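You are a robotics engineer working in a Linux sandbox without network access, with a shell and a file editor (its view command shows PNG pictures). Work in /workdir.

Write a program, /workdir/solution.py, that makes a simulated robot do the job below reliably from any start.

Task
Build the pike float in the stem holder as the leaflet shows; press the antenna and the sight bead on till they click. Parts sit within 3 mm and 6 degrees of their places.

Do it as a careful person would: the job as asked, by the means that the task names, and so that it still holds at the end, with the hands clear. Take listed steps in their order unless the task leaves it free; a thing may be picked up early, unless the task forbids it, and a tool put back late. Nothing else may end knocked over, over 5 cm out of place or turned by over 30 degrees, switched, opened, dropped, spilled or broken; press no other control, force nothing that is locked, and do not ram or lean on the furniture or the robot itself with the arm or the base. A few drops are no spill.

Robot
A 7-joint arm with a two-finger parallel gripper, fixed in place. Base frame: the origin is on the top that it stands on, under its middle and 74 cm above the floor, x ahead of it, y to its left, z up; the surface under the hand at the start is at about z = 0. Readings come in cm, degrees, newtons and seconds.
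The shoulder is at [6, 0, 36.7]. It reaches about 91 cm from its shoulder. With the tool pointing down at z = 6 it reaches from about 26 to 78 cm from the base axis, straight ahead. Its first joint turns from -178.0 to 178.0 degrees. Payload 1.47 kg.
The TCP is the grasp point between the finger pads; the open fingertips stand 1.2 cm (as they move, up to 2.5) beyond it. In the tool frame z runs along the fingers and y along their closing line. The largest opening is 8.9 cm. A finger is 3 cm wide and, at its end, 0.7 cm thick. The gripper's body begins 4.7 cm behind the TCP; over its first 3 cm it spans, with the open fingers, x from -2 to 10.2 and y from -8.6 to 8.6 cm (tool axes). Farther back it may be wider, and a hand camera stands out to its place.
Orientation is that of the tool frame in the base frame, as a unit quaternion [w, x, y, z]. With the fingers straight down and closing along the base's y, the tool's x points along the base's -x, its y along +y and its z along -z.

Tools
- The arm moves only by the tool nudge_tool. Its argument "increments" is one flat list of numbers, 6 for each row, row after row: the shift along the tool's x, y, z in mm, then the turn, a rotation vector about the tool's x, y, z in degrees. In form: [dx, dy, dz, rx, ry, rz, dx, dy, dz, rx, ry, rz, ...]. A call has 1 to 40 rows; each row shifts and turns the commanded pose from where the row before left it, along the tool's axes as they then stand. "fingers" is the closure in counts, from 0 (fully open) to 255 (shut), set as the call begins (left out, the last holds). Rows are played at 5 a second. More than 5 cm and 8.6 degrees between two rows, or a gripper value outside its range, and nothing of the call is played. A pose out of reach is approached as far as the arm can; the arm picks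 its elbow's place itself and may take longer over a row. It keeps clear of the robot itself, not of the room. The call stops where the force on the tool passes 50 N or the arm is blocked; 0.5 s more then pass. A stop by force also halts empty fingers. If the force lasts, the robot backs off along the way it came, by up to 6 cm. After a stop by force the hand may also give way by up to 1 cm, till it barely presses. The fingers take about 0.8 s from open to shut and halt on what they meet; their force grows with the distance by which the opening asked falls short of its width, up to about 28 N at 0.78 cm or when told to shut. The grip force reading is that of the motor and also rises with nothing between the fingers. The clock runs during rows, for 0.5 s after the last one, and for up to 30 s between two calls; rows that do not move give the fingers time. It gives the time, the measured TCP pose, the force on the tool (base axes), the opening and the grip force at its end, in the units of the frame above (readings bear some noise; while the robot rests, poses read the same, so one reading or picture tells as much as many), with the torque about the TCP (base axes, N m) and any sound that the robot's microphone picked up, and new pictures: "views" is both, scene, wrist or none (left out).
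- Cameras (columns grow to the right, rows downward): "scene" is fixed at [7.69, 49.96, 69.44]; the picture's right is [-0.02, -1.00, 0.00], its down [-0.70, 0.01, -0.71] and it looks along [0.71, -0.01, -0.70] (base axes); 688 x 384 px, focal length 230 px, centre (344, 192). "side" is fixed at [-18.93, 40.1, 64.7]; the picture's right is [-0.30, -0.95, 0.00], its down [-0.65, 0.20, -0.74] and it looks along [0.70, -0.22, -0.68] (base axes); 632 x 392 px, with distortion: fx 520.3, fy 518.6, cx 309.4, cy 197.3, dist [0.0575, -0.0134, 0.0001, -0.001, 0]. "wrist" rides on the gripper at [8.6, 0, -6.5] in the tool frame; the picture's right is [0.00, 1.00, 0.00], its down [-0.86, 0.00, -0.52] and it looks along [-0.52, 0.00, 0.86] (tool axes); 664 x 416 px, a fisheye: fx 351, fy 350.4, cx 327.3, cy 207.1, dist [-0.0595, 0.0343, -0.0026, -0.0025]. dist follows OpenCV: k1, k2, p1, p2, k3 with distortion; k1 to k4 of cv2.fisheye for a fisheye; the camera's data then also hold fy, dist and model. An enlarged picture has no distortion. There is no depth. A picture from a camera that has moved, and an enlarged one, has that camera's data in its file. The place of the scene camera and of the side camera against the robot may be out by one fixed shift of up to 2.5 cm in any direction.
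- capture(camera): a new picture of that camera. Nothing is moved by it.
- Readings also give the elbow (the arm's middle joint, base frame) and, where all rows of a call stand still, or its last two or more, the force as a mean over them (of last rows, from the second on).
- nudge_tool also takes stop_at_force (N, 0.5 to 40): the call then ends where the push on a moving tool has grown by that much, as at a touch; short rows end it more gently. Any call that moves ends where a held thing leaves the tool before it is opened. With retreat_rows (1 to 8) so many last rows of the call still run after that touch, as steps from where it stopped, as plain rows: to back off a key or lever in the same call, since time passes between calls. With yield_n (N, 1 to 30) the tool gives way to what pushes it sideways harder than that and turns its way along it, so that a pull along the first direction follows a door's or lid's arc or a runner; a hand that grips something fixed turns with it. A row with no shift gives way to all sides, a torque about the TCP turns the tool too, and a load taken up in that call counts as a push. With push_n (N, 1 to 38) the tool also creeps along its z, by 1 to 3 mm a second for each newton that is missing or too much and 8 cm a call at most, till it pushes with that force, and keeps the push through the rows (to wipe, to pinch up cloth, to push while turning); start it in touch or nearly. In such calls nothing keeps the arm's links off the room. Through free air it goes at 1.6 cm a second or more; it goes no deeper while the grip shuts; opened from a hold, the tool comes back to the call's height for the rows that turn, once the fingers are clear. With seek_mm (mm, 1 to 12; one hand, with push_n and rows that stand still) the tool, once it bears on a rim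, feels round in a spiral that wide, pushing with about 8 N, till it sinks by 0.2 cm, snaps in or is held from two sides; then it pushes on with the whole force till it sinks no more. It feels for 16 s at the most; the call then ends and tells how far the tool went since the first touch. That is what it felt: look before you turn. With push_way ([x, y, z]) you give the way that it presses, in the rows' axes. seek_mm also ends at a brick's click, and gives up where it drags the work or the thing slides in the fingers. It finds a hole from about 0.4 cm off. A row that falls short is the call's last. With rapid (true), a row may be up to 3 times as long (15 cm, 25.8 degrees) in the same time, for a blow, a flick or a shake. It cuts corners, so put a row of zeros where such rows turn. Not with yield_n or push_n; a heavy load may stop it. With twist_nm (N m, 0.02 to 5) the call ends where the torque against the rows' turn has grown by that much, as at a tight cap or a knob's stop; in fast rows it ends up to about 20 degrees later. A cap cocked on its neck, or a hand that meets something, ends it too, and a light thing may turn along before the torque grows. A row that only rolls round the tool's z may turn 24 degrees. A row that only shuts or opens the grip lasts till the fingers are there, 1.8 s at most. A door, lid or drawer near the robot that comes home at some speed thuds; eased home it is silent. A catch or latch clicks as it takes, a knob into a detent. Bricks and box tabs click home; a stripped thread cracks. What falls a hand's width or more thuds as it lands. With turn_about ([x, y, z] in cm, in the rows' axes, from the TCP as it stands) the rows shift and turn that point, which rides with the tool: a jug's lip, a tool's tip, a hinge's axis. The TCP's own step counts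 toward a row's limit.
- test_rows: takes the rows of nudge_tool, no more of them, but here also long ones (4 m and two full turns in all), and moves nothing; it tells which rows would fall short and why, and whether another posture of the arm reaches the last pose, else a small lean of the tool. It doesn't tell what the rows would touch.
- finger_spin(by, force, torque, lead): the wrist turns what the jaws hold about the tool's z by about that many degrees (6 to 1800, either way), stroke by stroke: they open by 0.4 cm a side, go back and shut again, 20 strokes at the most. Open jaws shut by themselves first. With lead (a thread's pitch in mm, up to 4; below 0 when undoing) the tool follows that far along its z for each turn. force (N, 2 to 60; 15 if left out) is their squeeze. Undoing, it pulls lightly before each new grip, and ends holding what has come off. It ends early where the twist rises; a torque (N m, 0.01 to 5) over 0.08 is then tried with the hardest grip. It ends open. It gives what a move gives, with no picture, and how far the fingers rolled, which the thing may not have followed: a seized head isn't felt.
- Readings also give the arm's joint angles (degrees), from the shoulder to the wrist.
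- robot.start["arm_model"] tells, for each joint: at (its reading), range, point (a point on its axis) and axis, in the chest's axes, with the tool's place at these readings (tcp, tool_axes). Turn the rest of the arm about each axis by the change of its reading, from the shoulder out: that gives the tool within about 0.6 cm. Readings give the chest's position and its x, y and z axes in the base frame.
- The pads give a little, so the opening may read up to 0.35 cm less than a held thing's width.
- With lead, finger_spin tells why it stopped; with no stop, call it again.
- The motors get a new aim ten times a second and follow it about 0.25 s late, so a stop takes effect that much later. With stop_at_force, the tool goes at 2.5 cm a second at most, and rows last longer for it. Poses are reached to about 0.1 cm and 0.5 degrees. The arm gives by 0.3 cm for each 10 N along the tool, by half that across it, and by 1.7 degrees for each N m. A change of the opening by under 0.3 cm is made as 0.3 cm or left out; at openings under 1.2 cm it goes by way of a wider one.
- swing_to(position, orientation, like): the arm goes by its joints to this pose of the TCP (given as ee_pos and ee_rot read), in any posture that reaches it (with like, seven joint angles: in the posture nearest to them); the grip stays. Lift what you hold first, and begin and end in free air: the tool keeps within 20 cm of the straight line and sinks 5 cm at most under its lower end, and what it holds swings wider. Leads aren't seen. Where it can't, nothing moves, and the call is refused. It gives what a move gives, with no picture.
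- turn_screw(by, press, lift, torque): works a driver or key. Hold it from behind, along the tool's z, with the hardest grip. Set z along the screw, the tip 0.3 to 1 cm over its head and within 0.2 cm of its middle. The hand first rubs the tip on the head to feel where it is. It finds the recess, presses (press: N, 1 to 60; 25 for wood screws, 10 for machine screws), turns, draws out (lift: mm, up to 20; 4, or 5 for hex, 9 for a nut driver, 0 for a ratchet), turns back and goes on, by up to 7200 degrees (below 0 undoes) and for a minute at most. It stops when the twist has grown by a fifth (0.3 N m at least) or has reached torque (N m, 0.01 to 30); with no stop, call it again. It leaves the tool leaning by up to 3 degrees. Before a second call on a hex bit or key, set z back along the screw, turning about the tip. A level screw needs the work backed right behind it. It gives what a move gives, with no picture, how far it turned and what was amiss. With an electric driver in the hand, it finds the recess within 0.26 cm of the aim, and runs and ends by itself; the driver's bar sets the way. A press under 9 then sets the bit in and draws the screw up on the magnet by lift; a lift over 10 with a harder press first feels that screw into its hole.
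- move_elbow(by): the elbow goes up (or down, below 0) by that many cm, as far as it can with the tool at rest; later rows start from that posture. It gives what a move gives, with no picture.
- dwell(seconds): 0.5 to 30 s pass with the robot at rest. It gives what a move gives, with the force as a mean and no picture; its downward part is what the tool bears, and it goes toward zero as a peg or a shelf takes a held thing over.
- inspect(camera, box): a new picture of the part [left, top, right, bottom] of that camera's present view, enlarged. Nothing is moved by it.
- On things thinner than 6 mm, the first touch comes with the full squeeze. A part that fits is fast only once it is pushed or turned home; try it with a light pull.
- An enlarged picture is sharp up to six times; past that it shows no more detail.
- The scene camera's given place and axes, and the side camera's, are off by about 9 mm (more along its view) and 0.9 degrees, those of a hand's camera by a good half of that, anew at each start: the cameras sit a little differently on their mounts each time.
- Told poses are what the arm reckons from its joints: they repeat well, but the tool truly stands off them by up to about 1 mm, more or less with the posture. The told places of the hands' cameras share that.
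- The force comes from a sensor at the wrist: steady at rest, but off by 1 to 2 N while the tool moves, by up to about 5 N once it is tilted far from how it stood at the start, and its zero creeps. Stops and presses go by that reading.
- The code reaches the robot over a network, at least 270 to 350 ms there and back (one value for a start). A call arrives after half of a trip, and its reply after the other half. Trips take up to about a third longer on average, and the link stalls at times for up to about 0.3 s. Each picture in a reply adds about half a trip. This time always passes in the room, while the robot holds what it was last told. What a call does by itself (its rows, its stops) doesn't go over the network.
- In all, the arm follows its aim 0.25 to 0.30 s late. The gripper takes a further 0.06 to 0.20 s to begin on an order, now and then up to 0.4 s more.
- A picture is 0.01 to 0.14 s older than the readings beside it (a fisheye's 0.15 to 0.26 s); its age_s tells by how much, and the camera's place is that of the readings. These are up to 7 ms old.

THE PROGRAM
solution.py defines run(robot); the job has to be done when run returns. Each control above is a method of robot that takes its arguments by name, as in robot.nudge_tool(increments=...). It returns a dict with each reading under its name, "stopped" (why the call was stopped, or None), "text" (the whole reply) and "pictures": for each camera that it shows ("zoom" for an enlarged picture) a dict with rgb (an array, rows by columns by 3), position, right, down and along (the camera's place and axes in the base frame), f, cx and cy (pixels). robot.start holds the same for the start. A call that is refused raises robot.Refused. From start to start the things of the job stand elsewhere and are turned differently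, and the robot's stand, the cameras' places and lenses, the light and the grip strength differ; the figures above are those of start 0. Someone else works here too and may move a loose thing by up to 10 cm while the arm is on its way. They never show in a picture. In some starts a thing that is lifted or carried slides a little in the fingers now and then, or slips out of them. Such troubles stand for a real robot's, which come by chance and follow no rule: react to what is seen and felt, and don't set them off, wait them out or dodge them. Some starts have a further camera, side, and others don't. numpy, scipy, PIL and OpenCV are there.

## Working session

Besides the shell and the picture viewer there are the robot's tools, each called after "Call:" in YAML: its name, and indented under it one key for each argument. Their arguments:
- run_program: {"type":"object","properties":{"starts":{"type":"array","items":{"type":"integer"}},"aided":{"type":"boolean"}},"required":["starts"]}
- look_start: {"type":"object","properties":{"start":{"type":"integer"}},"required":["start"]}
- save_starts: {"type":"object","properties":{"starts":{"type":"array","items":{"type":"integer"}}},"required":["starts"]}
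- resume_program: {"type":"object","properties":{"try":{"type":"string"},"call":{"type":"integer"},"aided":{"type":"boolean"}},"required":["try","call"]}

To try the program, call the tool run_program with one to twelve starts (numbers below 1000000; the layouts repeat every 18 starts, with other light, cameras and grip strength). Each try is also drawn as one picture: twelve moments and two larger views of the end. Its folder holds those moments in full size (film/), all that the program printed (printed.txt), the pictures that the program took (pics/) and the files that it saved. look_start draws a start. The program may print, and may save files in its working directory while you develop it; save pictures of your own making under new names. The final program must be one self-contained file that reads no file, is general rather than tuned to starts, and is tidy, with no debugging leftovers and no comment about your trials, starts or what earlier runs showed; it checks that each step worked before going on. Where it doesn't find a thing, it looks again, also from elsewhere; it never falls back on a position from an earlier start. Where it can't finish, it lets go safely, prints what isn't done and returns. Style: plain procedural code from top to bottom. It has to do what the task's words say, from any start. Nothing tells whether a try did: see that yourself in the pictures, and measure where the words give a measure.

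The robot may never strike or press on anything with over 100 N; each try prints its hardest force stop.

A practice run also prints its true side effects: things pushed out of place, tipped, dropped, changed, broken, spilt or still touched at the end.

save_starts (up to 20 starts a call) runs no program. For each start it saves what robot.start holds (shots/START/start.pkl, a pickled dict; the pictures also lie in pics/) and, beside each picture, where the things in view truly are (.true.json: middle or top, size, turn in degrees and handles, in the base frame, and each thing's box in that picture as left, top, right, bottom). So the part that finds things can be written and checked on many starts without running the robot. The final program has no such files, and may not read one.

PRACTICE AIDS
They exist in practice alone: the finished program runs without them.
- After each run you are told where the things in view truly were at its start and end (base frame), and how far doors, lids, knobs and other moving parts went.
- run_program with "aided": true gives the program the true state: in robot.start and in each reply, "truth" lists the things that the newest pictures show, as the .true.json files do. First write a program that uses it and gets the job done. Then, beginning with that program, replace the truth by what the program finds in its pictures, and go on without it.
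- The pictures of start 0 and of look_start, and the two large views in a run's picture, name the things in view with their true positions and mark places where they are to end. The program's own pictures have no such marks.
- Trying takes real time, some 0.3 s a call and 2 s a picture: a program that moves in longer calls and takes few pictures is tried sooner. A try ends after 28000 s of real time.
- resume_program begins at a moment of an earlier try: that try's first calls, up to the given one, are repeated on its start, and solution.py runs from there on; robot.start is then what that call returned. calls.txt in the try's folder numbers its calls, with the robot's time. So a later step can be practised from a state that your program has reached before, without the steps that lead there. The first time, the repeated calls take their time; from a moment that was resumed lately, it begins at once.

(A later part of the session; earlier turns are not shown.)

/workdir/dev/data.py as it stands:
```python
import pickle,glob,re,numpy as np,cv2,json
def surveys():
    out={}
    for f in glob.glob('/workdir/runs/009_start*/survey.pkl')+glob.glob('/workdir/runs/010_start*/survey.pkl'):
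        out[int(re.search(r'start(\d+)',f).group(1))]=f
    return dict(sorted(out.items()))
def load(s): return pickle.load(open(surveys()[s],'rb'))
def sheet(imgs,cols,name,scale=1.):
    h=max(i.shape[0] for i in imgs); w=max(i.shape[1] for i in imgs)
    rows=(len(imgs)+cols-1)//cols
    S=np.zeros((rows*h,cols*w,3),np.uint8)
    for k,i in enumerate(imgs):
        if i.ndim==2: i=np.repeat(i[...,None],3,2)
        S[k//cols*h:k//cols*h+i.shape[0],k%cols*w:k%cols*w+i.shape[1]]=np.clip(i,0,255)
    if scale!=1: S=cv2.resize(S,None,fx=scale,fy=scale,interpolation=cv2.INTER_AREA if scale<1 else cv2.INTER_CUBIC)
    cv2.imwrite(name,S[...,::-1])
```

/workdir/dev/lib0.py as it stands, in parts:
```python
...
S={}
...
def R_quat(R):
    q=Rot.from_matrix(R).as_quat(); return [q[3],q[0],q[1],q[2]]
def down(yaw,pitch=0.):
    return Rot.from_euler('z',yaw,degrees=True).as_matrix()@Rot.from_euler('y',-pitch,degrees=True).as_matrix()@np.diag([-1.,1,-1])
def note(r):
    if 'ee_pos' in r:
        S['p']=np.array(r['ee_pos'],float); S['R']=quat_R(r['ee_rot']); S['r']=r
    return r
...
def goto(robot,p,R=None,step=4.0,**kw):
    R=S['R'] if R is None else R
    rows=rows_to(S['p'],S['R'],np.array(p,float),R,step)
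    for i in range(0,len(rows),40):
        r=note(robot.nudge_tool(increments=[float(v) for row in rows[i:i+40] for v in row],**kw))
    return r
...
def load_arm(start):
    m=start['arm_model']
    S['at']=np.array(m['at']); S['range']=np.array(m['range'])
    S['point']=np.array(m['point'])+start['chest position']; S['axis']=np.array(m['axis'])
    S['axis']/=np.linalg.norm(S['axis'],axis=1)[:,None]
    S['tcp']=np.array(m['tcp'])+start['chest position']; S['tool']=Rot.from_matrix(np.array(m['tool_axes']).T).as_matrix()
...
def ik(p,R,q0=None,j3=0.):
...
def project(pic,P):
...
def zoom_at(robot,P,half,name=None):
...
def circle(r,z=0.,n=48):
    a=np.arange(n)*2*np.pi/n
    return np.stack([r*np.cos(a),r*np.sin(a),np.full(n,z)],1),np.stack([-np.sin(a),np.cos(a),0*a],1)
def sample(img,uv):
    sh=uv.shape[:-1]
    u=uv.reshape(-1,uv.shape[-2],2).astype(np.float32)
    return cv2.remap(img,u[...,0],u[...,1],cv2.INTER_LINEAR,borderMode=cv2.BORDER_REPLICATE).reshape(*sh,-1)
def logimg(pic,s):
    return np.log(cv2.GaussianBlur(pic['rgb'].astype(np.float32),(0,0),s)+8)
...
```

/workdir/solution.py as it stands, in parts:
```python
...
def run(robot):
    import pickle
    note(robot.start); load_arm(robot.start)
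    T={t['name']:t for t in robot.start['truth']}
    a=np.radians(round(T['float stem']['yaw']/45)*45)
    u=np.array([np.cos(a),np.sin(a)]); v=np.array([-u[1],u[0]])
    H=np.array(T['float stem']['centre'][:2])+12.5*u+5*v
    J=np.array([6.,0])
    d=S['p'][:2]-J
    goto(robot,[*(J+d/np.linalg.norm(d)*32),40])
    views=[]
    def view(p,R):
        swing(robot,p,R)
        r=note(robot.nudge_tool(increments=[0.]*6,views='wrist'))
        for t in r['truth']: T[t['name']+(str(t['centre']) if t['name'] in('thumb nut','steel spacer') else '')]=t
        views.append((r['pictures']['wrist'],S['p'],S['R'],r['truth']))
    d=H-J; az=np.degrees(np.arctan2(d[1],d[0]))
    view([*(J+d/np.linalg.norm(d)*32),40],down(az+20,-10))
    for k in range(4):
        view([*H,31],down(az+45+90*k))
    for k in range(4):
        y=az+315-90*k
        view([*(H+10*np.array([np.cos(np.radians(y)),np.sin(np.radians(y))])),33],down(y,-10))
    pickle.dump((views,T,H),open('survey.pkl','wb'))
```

View /workdir/dev/a.png

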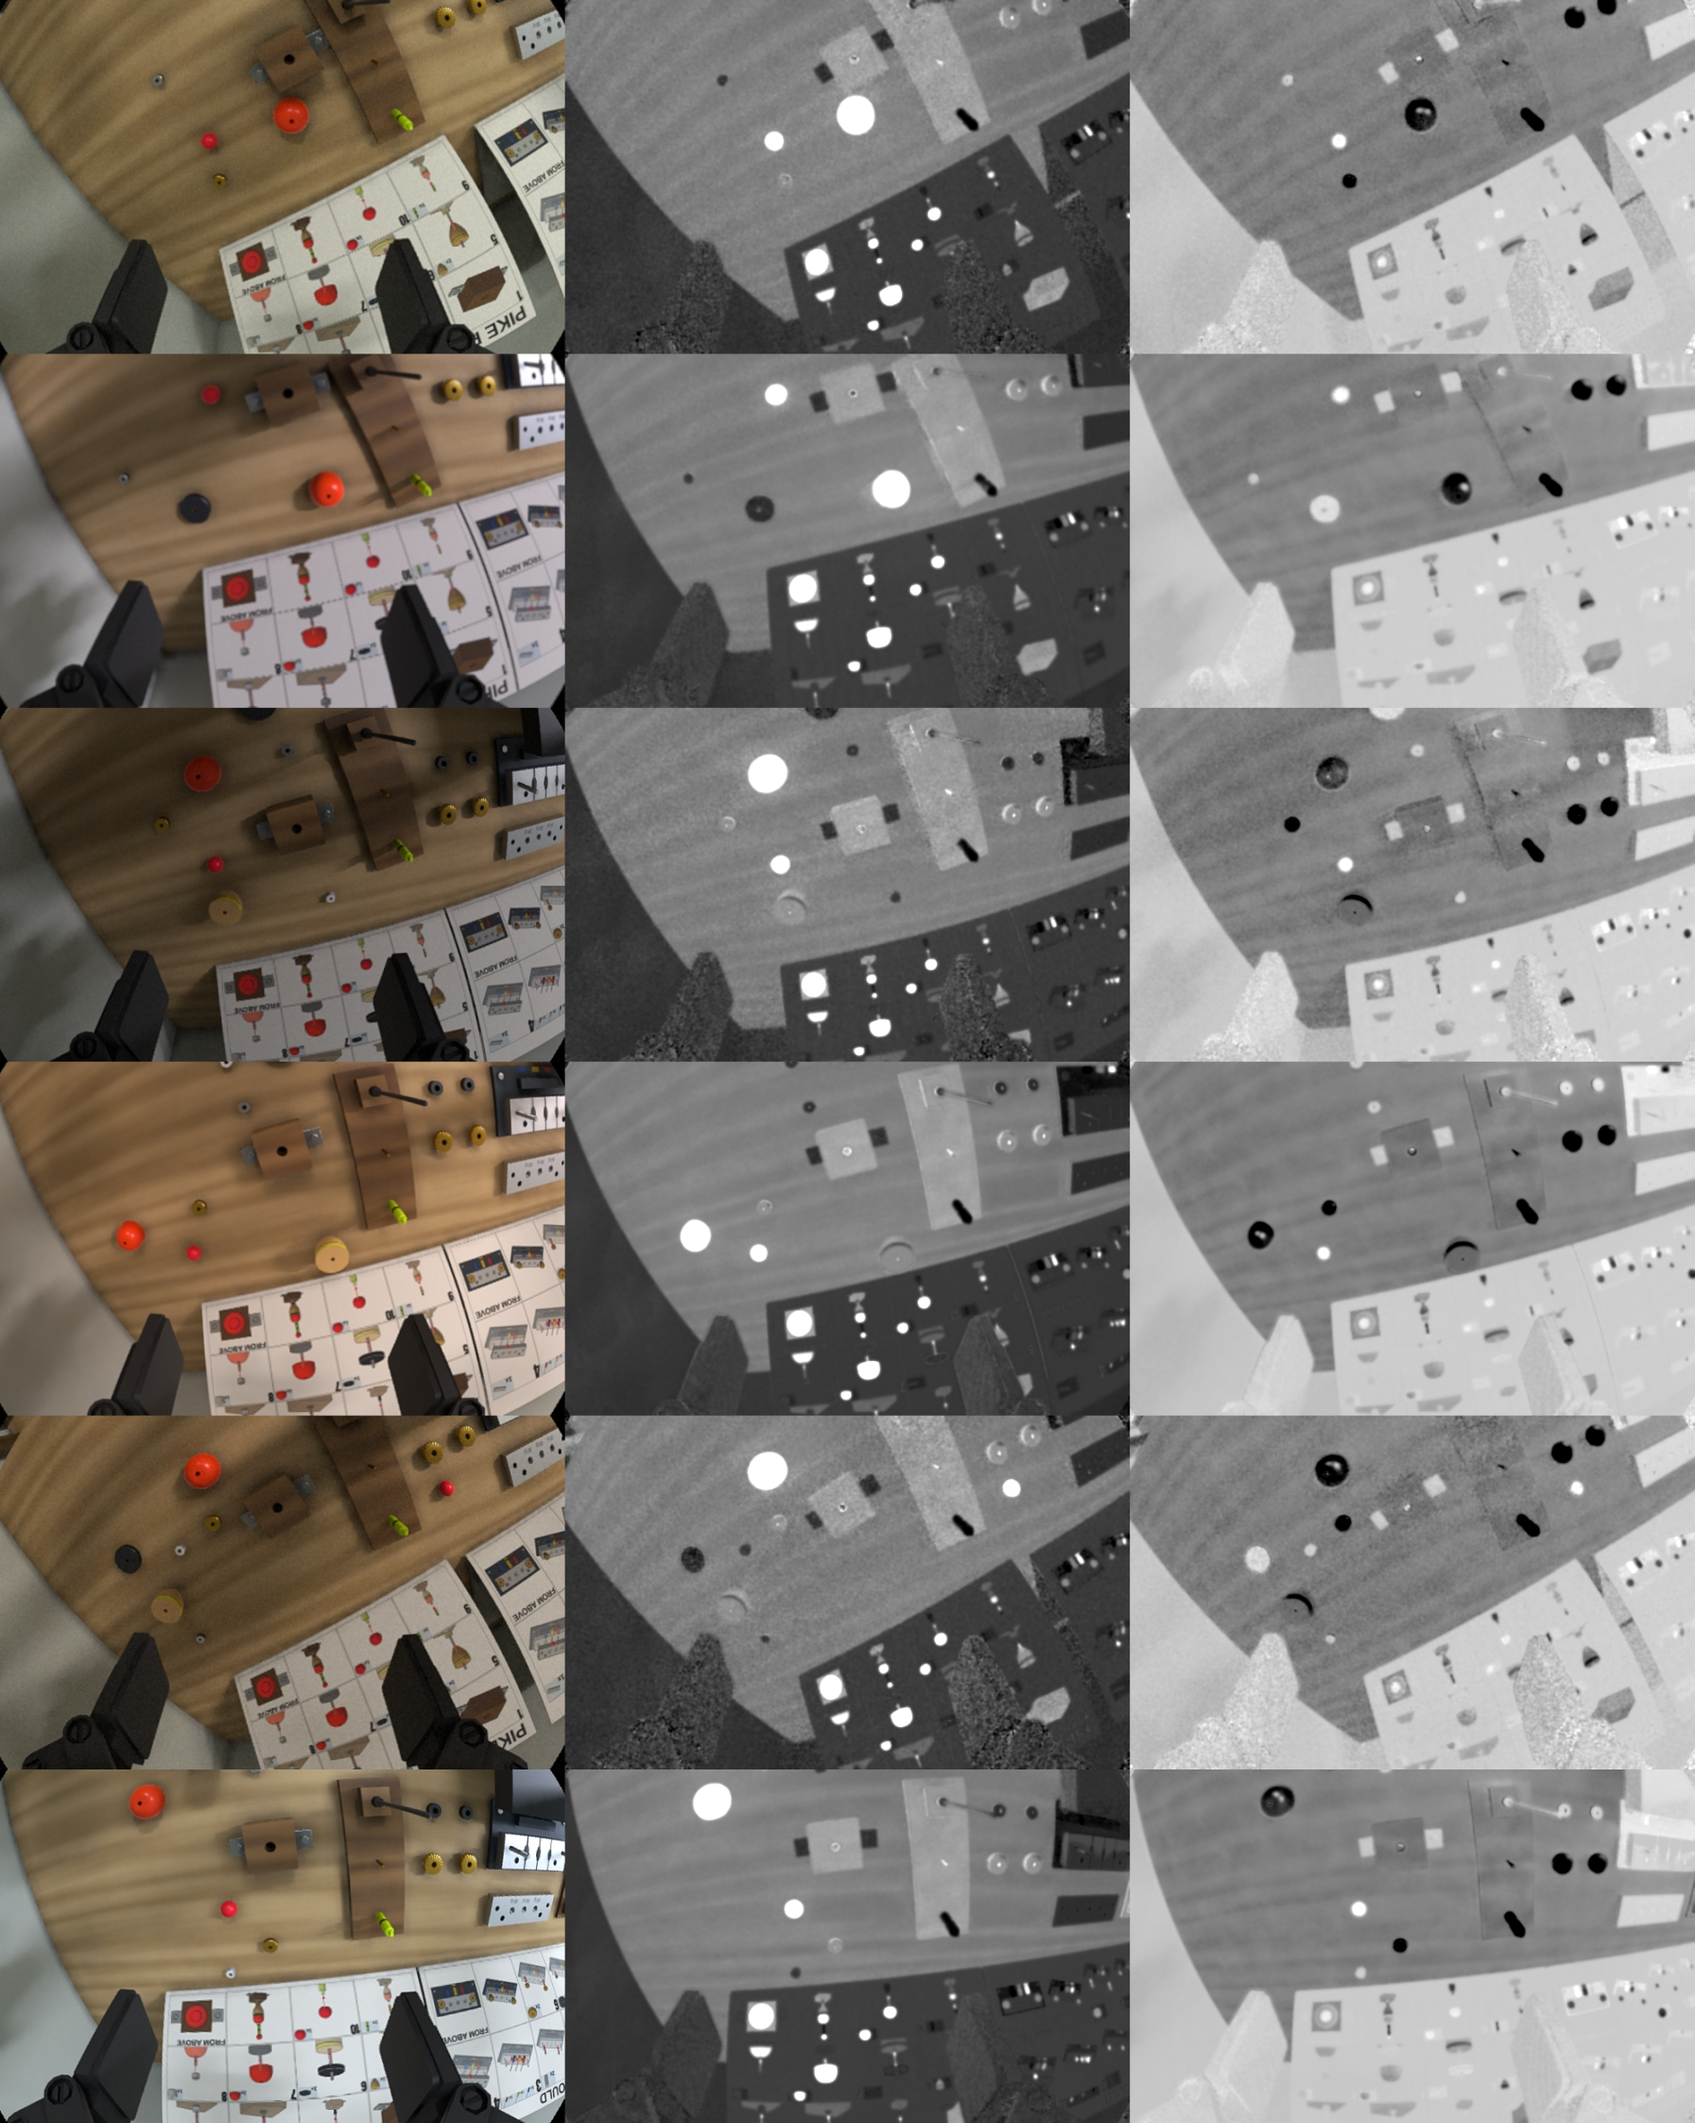

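```bash
cd /workdir/dev; cat > collect.py <<'EOF'
def run(robot):
    import pickle
    note(robot.start); load_arm(robot.start)
    T={t['name']:t for t in robot.start['truth']}
    H=np.array(HOLDERS[min(HOLDERS,key=lambda k:np.linalg.norm(np.array(k)-T['float stem']['centre'][:2]))])
    J=np.array([6.,0]); out=[]
    dirv=lambda y:np.array([np.cos(np.radians(y)),np.sin(np.radians(y))])
    d=S['p'][:2]-J
    goto(robot,[*(J+d/np.linalg.norm(d)*32),40])
    def sw(p,R):
        q,ok=ik(p,R)
        if not ok: return False
        r=note(robot.swing_to(position=[float(v) for v in p],orientation=[float(v) for v in R_quat(R)],like=[float(v) for v in q]))
        for t in r.get('truth',[]): T[t['name']]=t
        return True
    def keep(tag,pic,P=None):
        pic['tool']=S['R']; pic['tcp']=S['p']; out.append((tag,pic,P))
    def cap(tag):
        r=robot.capture(camera='wrist'); keep(tag,r['pictures']['wrist'])
        for t in r.get('truth',[]): T[t['name']]=t
    def zoom(tag,P,size):
        cam=S['p']+S['R']@[8.6,0,-6.5]
        keep(tag,zoom_at(robot,P,max(56,351*size/np.linalg.norm(cam-P))),P)
    d=S['p'][:2]-J; az0=np.degrees(np.arctan2(d[1],d[0]))
    for y in (45,-45):
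        sw([*(J+dirv(az0)*32),40],down(az0+y,0)); cap('first')
    az=np.degrees(np.arctan2(*(H-J)[::-1]))
    for y,fw,side,z,pitch in [(45,-6,9,31,0),(135,-6,-9,31,0),(225,-6,9,31,0),(315,-6,-9,31,0),(315,9,0,31,-8),(225,9,0,31,-8),(135,9,0,31,-8),(45,9,0,31,-8)]:
        if sw([*(H+fw*dirv(az+y)+side*dirv(az+y+90)),z],down(az+y,pitch)):
            cap('survey'); zoom('hole',np.array([*H,3]),4.5)
    for y in (45,135,225,315):
        if sw([*(H-2*dirv(az+y)),20],down(az+y,0)): zoom('hole',np.array([*H,3]),4.5)
    for n in ['float stem','small steel ring','large brass ring','balsa belly','black band','orange crown','white collar','lime antenna','red sight bead']:
        for k in (-1,1):
            c=np.array(T[n]['centre']); size=np.linalg.norm(T[n]['size'])/2+1
            a=np.degrees(np.arctan2(*(c[:2]-H)[::-1])); ac=np.degrees(np.arctan2(*(c[:2]-J)[::-1]))
            for y,dd,pitch in [(a+k*35,10,0),(ac+k*35,10,0),(ac+k*35,15,15)]:
                if sw([*(c[:2]-dd*dirv(y)),29],down(y,pitch)):
                    cap('near '+n); c=np.array(T[n]['centre']); zoom(n,c,size); out[-1][1]['truth']=dict(T[n]); break
    pickle.dump((out,T,H),open('close.pkl','wb'))
EOF
cat > t2.py <<'EOF'
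from data import *
from lib0 import *
Hs={}
for s in range(18):
    v,T,H=load(s)
    pts,tan=circle(.62,0,24)
    cs=[]
    best=None
    for pic,p,R,_ in v[1:5]:
        # darkest blob near the guess
        g=np.arange(-6,6,.1); X,Y=np.meshgrid(H[0]+g,H[1]+g); P=np.dstack([X,Y,0*X+3])
        o=sample(logimg(pic,1),project(pic,P))[...,0]
        d=cv2.GaussianBlur(o,(0,0),3)-cv2.GaussianBlur(o,(0,0),12)
        i=np.unravel_index(d.argmin(),d.shape); cs.append(P[i][:2])
    cs=np.array(cs); Hs[tuple(T['float stem']['centre'][:2])]=[round(float(x),2) for x in np.median(cs,0)]
    print(s,np.median(cs,0).round(2),cs.std(0).round(2),end='|')
open('holders.py','w').write('HOLDERS='+repr(Hs)+'\n')
EOF
python t2.py; cat lib0.py holders.py collect.py > ../solution.py
```

```text
0 [36.45 26.65] [0.38 0.38]|1 [ 16.7  -46.35] [0.41 0.43]|2 [51.5 26.7] [0.35 0.35]|3 [56.55 21.6 ] [0.32 0.33]|4 [36.4  26.75] [0.33 0.32]|5 [ 26.65 -46.4 ] [0.46 0.48]|6 [46.55 21.75] [0.28 0.28]|7 [46.45 26.75] [0.27 0.3 ]|8 [36.45 26.65] [0.25 0.29]|9 [56.45 26.75] [0.49 0.46]|10 [41.45 26.75] [0.29 0.25]|11 [41.5 26.6] [0.57 0.54]|12 [ 51.57 -14.1 ] [0.36 0.36]|13 [ 16.7 -46.5] [0.76 0.73]|14 [46.4 26.7] [0.35 0.35]|15 [36.6 26.6] [0.53 0.53]|16 [51.35 21.75] [0.28 0.28]|17 [41.5  26.65] [0.81 0.78]|
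```

Call:
run_program:
  starts: [19,21,22,30,32,27]
  aided: true

```text
start 19: the program ran to its end; ended at 157 s after 91 calls; force stops 0; side effects: none; picture: runs/011_start19/film.png
truly, at the start (base frame, cm): float stem middle [14.0, -37.3, 8.6], turned -90.0 degrees; small steel ring middle [9.9, -62.4, 0.5], turned 29.0 degrees; large brass ring middle [27.1, -64.1, 0.5], turned -70.0 degrees; balsa belly middle [4.7, -28.6, 2.4], turned -129.0 degrees; black band middle [-0.7, -41.7, 0.5], turned 50.0 degrees; orange crown middle [23.6, -50.1, 1.5], turned -84.0 degrees; white collar middle [2.8, -29.8, 0.5], turned 77.0 degrees; lime antenna middle [30.0, -37.4, 3.8], turned -90.0 degrees; red sight bead middle [21.0, -61.4, 1.0], turned 62.0 degrees; peg board middle [22.2, -37.3, 1.7], turned -90.0 degrees; steel spacer middle [13.2, -24.5, 0.5], turned -90.0 degrees; thumb nut middle [20.7, -24.8, 0.8], turned -90.0 degrees; steel spacer middle [13.2, -19.0, 0.5], turned -90.0 degrees
truly, at the end (base frame, cm): float stem middle [14.0, -37.3, 8.6], turned -90.0 degrees; small steel ring middle [9.9, -62.4, 0.5], turned 29.0 degrees; large brass ring middle [27.1, -64.1, 0.5], turned -70.0 degrees; balsa belly middle [4.7, -28.6, 2.4], turned -129.0 degrees; black band middle [-0.7, -41.7, 0.5], turned 50.0 degrees; orange crown middle [23.6, -50.1, 1.5], turned -84.0 degrees; white collar middle [2.8, -29.8, 0.5], turned 77.0 degrees; lime antenna middle [30.0, -37.4, 3.8], turned -90.0 degrees; red sight bead middle [21.0, -61.4, 1.0], turned 62.0 degrees; peg board middle [22.2, -37.3, 1.7], turned -90.0 degrees; pike float leaflet middle [47.5, -51.7, 13.3], turned -88.0 degrees; steel spacer middle [13.2, -24.5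, 0.5], turned -90.0 degrees; thumb nut middle [20.7, -24.8, 0.8], turned -90.0 degrees

start 21: the program ran to its end; ended at 143 s after 91 calls; force stops 0; side effects: none; picture: runs/011_start21/film.png
truly, at the start (base frame, cm): float stem middle [44.3, 18.3, 8.6], turned -2.0 degrees; small steel ring middle [65.1, 16.4, 0.5], turned -115.0 degrees; large brass ring middle [73.2, 24.3, 0.5], turned -53.0 degrees; balsa belly middle [38.0, 16.8, 2.4], turned 108.0 degrees; black band middle [74.9, 31.3, 0.5], turned 112.0 degrees; orange crown middle [58.0, 8.6, 1.5], turned 153.0 degrees; white collar middle [62.8, 36.4, 0.5], turned -33.0 degrees; lime antenna middle [44.8, 34.3, 3.8], turned -2.0 degrees; red sight bead middle [56.9, 35.6, 1.0], turned -67.0 degrees; steel spacer middle [32.3, 9.5, 0.5], turned -29.0 degrees; peg board middle [44.6, 26.5, 1.7], turned -2.0 degrees; steel spacer middle [29.0, 18.2, 0.5], turned 0.0 degrees; thumb nut middle [34.8, 25.7, 0.8], turned 0.0 degrees; thumb nut middle [28.5, 25.7, 0.8], turned 0.0 degrees
truly, at the end (base frame, cm): float stem middle [44.3, 18.3, 8.6], turned -2.0 degrees; small steel ring middle [65.1, 16.4, 0.5], turned -115.0 degrees; large brass ring middle [73.2, 24.3, 0.5], turned -53.0 degrees; balsa belly middle [38.0, 16.8, 2.4], turned 108.0 degrees; black band middle [74.9, 31.3, 0.5], turned 112.0 degrees; orange crown middle [58.0, 8.6, 1.5], turned 153.0 degrees; white collar middle [62.8, 36.4, 0.5], turned -33.0 degrees; lime antenna middle [44.8, 34.3, 3.8], turned -2.0 degrees; red sight bead middle [56.9, 35.6, 1.0], turned -67.0 degrees; pike float leaflet middle [56.6, 52.9, 13.3], turned 0.0 degrees; peg board middle [44.6, 26.5, 1.7], turned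 -2.0 degrees; thumb nut middle [34.8, 25.7, 0.8], turned 0.0 degrees; thumb nut middle [28.5, 25.7, 0.8], turned 0.0 degrees

start 22: the program ran to its end; ended at 146 s after 91 calls; force stops 0; side effects: none; picture: runs/011_start22/film.png
truly, at the start (base frame, cm): float stem middle [26.0, 24.9, 8.6], turned -7.0 degrees; small steel ring middle [51.0, 20.4, 0.5], turned -125.0 degrees; large brass ring middle [41.2, 32.4, 0.5], turned -139.0 degrees; balsa belly middle [16.8, 45.0, 2.4], turned -148.0 degrees; black band middle [40.8, 15.1, 0.5], turned 72.0 degrees; orange crown middle [49.9, 28.7, 1.5], turned 103.0 degrees; white collar middle [17.0, 36.2, 0.5], turned 87.0 degrees; lime antenna middle [27.8, 40.8, 3.8], turned -7.0 degrees; red sight bead middle [56.2, 37.6, 1.0], turned -35.0 degrees; blue-lidded stock jar middle [55.7, -35.0, 37.1], turned 180.0 degrees
truly, at the end (base frame, cm): float stem middle [26.0, 24.9, 8.6], turned -7.0 degrees; small steel ring middle [51.0, 20.4, 0.5], turned -125.0 degrees; large brass ring middle [41.2, 32.4, 0.5], turned -139.0 degrees; balsa belly middle [16.8, 45.0, 2.4], turned -148.0 degrees; black band middle [40.8, 15.1, 0.5], turned 72.0 degrees; orange crown middle [49.9, 28.7, 1.5], turned 103.0 degrees; white collar middle [17.0, 36.2, 0.5], turned 87.0 degrees; lime antenna middle [27.8, 40.8, 3.8], turned -7.0 degrees; red sight bead middle [56.2, 37.6, 1.0], turned -35.0 degrees; peg board middle [27.0, 33.1, 1.7], turned -7.0 degrees; pike float leaflet middle [36.5, 58.1, 13.3], turned 0.0 degrees

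start 30: the program ran to its end; ended at 148 s after 91 calls; force stops 0; side effects: none; picture: runs/011_start30/film.png
truly, at the start (base frame, cm): float stem middle [40.9, -5.0, 8.6], turned -46.0 degrees; small steel ring middle [60.8, 1.4, 0.5], turned 153.0 degrees; large brass ring middle [62.1, -27.9, 0.5], turned -141.0 degrees; balsa belly middle [44.3, -14.4, 1.8], turned 133.0 degrees; black band middle [65.7, -36.5, 0.5], turned 14.0 degrees; orange crown middle [60.5, -7.5, 1.5], turned 117.0 degrees; white collar middle [54.4, -25.0, 0.5], turned 36.0 degrees; lime antenna middle [52.5, 6.1, 3.8], turned -46.0 degrees; red sight bead middle [43.2, -17.9, 1.0], turned 22.0 degrees; peg board middle [46.9, 0.7, 1.7], turned -46.0 degrees; thumb nut middle [39.2, 4.2, 0.8], turned -45.0 degrees; steel spacer middle [33.7, -0.9, 0.5], turned -45.0 degrees; thumb nut middle [34.8, 8.6, 0.8], turned -45.0 degrees; steel spacer middle [29.8, 3.0, 0.5], turned -45.0 degrees; pike float leaflet middle [73.9, 8.2, 13.3], turned -45.0 degrees; mould top middle [30.2, 24.5, 0.8], turned -45.0 degrees
truly, at the end (base frame, cm): float stem middle [40.9, -5.0, 8.6], turned -46.0 degrees; small steel ring middle [60.8, 1.4, 0.5], turned 153.0 degrees; large brass ring middle [62.1, -27.9, 0.5], turned -141.0 degrees; balsa belly middle [44.3, -14.4, 1.8], turned 133.0 degrees; black band middle [65.7, -36.5, 0.5], turned 14.0 degrees; orange crown middle [60.5, -7.5, 1.5], turned 117.0 degrees; white collar middle [54.4, -25.0, 0.5], turned 36.0 degrees; lime antenna middle [52.5, 6.1, 3.8], turned -46.0 degrees; red sight bead middle [43.2, -17.9, 1.0], turned 22.0 degrees; peg board middle [46.9, 0.7, 1.7], turned -46.0 degrees; thumb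 nut middle [39.2, 4.2, 0.8], turned -45.0 degrees; steel spacer middle [33.7, -0.9, 0.5], turned -45.0 degrees; thumb nut middle [34.8, 8.6, 0.8], turned -45.0 degrees; steel spacer middle [29.8, 3.0, 0.5], turned -45.0 degrees; pike float leaflet middle [73.9, 8.2, 13.3], turned -45.0 degrees

start 32: the program ran to its end; ended at 155 s after 91 calls; force stops 0; side effects: none; picture: runs/011_start32/film.png
truly, at the start (base frame, cm): float stem middle [32.0, 22.9, 8.6], turned 0.0 degrees; small steel ring middle [42.7, 32.0, 0.5], turned -21.0 degrees; large brass ring middle [44.4, 11.1, 0.5], turned 172.0 degrees; balsa belly middle [59.9, 31.4, 3.3], turned -109.0 degrees; black band middle [60.8, 31.4, 0.5], turned -16.0 degrees; orange crown middle [56.0, 11.2, 1.5], turned 91.0 degrees; white collar middle [63.1, 12.5, 0.5], turned -28.0 degrees; lime antenna middle [32.1, 38.9, 3.8], turned 0.0 degrees; red sight bead middle [73.4, 34.2, 1.0], turned -169.0 degrees; peg board middle [32.1, 31.2, 1.7], turned 0.0 degrees; thumb nut middle [24.8, 30.7, 0.8], turned 0.0 degrees; steel spacer middle [24.5, 23.2, 0.5], turned 0.0 degrees; steel spacer middle [19.0, 23.2, 0.5], turned 0.0 degrees; thumb nut middle [18.5, 30.7, 0.8], turned 0.0 degrees; pike float leaflet middle [46.5, 58.1, 13.3], turned 0.0 degrees
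truly, at the end (base frame, cm): float stem middle [32.0, 22.9, 8.6], turned 0.0 degrees; small steel ring middle [42.7, 32.0, 0.5], turned -21.0 degrees; large brass ring middle [44.4, 11.1, 0.5], turned 172.0 degrees; balsa belly middle [59.9, 31.4, 3.3], turned -109.0 degrees; black band middle [60.8, 31.4, 0.5], turned -16.0 degrees; orange crown middle [56.0, 11.2, 1.5], turned 91.0 degrees; white collar middle [63.1, 12.5, 0.5], turned -28.0 degrees; lime antenna middle [32.1, 38.9, 3.8], turned 0.0 degrees; red sight bead middle [73.4, 34.2, 1.0], turned -169.0 degrees; pike float leaflet middle [46.5, 58.1, 13.3], turned 0.0 degrees

start 27: the program ran to its end; ended at 141 s after 91 calls; force stops 0; side effects: none; picture: runs/011_start27/film.png
truly, at the start (base frame, cm): float stem middle [44.0, 22.2, 8.6], turned 0.0 degrees; small steel ring middle [59.4, 20.4, 0.5], turned -27.0 degrees; large brass ring middle [70.0, 31.5, 0.5], turned 71.0 degrees; balsa belly middle [54.0, 42.2, 2.4], turned 169.0 degrees; black band middle [53.1, 14.0, 0.5], turned 58.0 degrees; orange crown middle [82.9, 32.2, 1.5], turned 175.0 degrees; white collar middle [59.6, 14.2, 0.5], turned -24.0 degrees; lime antenna middle [44.0, 38.2, 3.8], turned 0.0 degrees; red sight bead middle [73.9, 38.1, 1.0], turned -11.0 degrees; peg board middle [44.0, 30.4, 1.7], turned 0.0 degrees; thumb nut middle [34.8, 30.7, 0.8], turned 0.0 degrees; steel spacer middle [34.5, 23.2, 0.5], turned 0.0 degrees; thumb nut middle [28.5, 30.7, 0.8], turned 0.0 degrees; steel spacer middle [29.0, 23.2, 0.5], turned 0.0 degrees; pike float leaflet middle [56.5, 58.0, 13.3], turned 0.0 degrees; mould top middle [14.0, 38.7, 0.8], turned 0.0 degrees
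truly, at the end (base frame, cm): float stem middle [44.0, 22.2, 8.6], turned 0.0 degrees; small steel ring middle [59.4, 20.4, 0.5], turned -27.0 degrees; large brass ring middle [70.0, 31.5, 0.5], turned 71.0 degrees; balsa belly middle [54.0, 42.2, 2.4], turned 169.0 degrees; black band middle [53.1, 14.0, 0.5], turned 58.0 degrees; orange crown middle [82.9, 32.2, 1.5], turned 175.0 degrees; white collar middle [59.6, 14.2, 0.5], turned -24.0 degrees; lime antenna middle [44.0, 38.2, 3.8], turned 0.0 degrees; red sight bead middle [73.9, 38.1, 1.0], turned -11.0 degrees; pike float leaflet middle [56.5, 58.0, 13.3], turned 0.0 degrees; peg board middle [44.0, 30.4, 1.7], turned 0.0 degrees; thumb nut middle [34.8, 30.7, 0.8], turned 0.0 degrees
```

```bash
cd /workdir/dev; cat > core.py <<'EOF'
import cv2
import numpy as np
from scipy import ndimage
from scipy.optimize import least_squares
from scipy.spatial.transform import Rotation
UP = np.array([0.0, 0.0, 1.0])
camera = {"mount": np.zeros(6)}
def unit(v):
    return v / (np.linalg.norm(v, axis=-1, keepdims=True) + 1e-12)
def turn(degrees):
    return Rotation.from_rotvec(np.radians(degrees)).as_matrix()
def heading(degrees):
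    a = np.radians(degrees)
    return np.stack([np.cos(a), np.sin(a), np.zeros_like(a)], -1)
def eye(view):
    return view["position"] + view["tool"] @ camera["mount"][:3]
def project(view, points):
    axes = np.array([view["right"], view["down"], view["along"]]) @ turn(view["tool"] @ camera["mount"][3:]).T
    x, y, z = np.moveaxis((points - eye(view)) @ axes.T, -1, 0)
    if view.get("model") == "fisheye":
        r = np.hypot(x, y) + 1e-9
        angle = np.arctan2(r, z).clip(0, 1.4)
        scale = angle * np.polyval([*view["dist"][::-1], 1], angle ** 2) / r
    else:
        scale = 1 / np.maximum(z, 1e-3)
    return np.stack([view["f"] * x * scale + view["cx"], view.get("fy", view["f"]) * y * scale + view["cy"]], -1)
def sample(view, image, points):
    pixels = project(view, points).astype(np.float32)
    return cv2.remap(image, pixels, None, cv2.INTER_LINEAR, borderValue=(np.nan,) * 4)
EOF
cat > t3.py <<'EOF'
from data import *
from core import *
def edges(view, points, normals, window):
    px=np.linalg.norm(points.mean(0)-eye(view))/view['f']
    off=np.arange(-int(2.5*window/px)-3,int(2.5*window/px)+4)*px
    prof=sample(view,view['smooth'],points[:,None]+normals[:,None]*off[:,None])
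    g=np.nan_to_num(np.linalg.norm(np.gradient(prof,axis=1),axis=2))
    k=(g*np.exp(-.5*(off/window)**2))[:,1:-1].argmax(1)+1
    a,b,c=(g[np.arange(len(k)),k+i] for i in(-1,0,1))
    return off[k]+px*np.clip((a-c)/(2*(a-2*b+c)-1e-9),-1,1),b
def circ(view,c,r,reach,free_r=False):
    d=heading(np.arange(0,360,6.)); t=np.cross(UP,d); c=np.array(c,float)
    for w in np.geomspace(reach,.03,10):
        P=c+r*d; n=unit(np.cross(P-eye(view),t)); o,b=edges(view,P,n,w)
        wt=np.sqrt(b/(b+3)/(1+(o/w)**2))
        A=np.c_[n[:,:2],(n*d).sum(1)*free_r*(w<.2)]
        x=np.linalg.lstsq(A*wt[:,None],o*wt,rcond=None)[0]; c[:2]+=x[:2]; r+=x[2]
    return c,r,o.std()
def closes(s):
    out,T,H=pickle.load(open(glob.glob(f'/workdir/runs/011_start{s}/close.pkl')[0],'rb'))
    for tag,v,P in out: v['smooth']=cv2.GaussianBlur(v['rgb'].astype(np.float32),(0,0),1.5)
    return out,T,H
def calib(out,H,use=slice(None),verbose=True):
    camera['mount'][:]=0; S=[];rs=[]
    for tag,v,P in out:
        if tag!='hole': continue
        g=np.arange(-2,2,.05); X,Y=np.meshgrid(H[0]+g,H[1]+g); G=np.dstack([X,Y,0*X+3])
        o=np.log(np.nan_to_num(sample(v,v['smooth'],G)[...,0],nan=100)+8)
        d=cv2.GaussianBlur(o,(0,0),7); c=G[np.unravel_index(d.argmin(),d.shape)]
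        c,r,sd=circ(v,c,.63,.2,True); rs.append(r); S.append((v,project(v,c)))
    S=S[use]
    def res(x):
        camera['mount'][:]=x[:6]; P=np.array([x[6],x[7],3.])
        return np.concatenate([(project(v,P)-uv)*np.linalg.norm(P-eye(v))/v['f']/.02 for v,uv in S]+[x[:3]/.4,x[3:6]/.5])
    f=least_squares(res,np.r_[np.zeros(6),H],loss='soft_l1'); r=res(f.x)
    if verbose: print(len(S),f.x.round(3),'rms %.3f max %.3f'%(r[:-6].std()*.02,abs(r[:-6]).max()*.02),'r',np.mean(rs).round(3),np.std(rs).round(3))
    return f.x[6:]
if __name__=='__main__':
  np.set_printoptions(suppress=True,linewidth=200)
  for s in (19,21,22,30,32,27):
    out,T,H=closes(s); calib(out,H,slice(0,8)); calib(out,H)
EOF
python t3.py
```

```text
8 [  0.244  -0.205  -0.837  -0.196   0.098   0.143  16.69  -46.439] rms 0.013 max 0.028 r 0.621 0.004
12 [  0.353  -0.129  -0.791  -0.086  -0.078   0.163  16.686 -46.441] rms 0.014 max 0.026 r 0.621 0.004
8 [ 0.1    0.303  0.286 -0.639  0.204  0.168 56.241 21.636] rms 0.025 max 0.066 r 0.639 0.011
12 [ 0.067  0.406  0.265 -0.486  0.26   0.197 56.249 21.642] rms 0.023 max 0.055 r 0.639 0.011
8 [ 0.005  0.01   0.681  0.423  0.111  0.781 36.474 26.629] rms 0.024 max 0.050 r 0.649 0.01
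12 [ 0.206 -0.14   0.75   0.179 -0.215  0.737 36.457 26.642] rms 0.031 max 0.069 r 0.649 0.01
8 [ -0.17   -0.143  -0.326   0.098  -0.21    0.552  51.836 -13.933] rms 0.009 max 0.016 r 0.632 0.003
12 [ -0.18   -0.133  -0.33    0.114  -0.193   0.553  51.835 -13.932] rms 0.009 max 0.017 r 0.632 0.003
8 [ 0.075  0.303  0.282  0.208  0.179  0.122 46.621 26.641] rms 0.012 max 0.031 r 0.642 0.006
12 [ 0.205  0.323  0.341  0.236 -0.04   0.132 46.615 26.641] rms 0.013 max 0.027 r 0.642 0.006
8 [-0.047 -0.184  0.281 -0.244  0.029  0.147 56.546 26.576] rms 0.010 max 0.020 r 0.64 0.006
12 [ 0.117 -0.255  0.354 -0.353 -0.247  0.131 56.55  26.575] rms 0.013 max 0.030 r 0.64 0.006
```

```bash
cd /workdir/dev; cat > t4.py <<'EOF'
from t3 import *
ims=[]
for s in (19,21,22,30,32,27):
    out,T,H=closes(s)
    ims.append([cv2.resize(v['rgb'],(220,220),interpolation=cv2.INTER_AREA) for tag,v,P in out if 'truth' in v])
sheet([r[i] for r in ims for i in (0,2,4,6,7,10,12,14,16)],9,'a.png')
EOF
python t4.py
```

```text
(no output)
```

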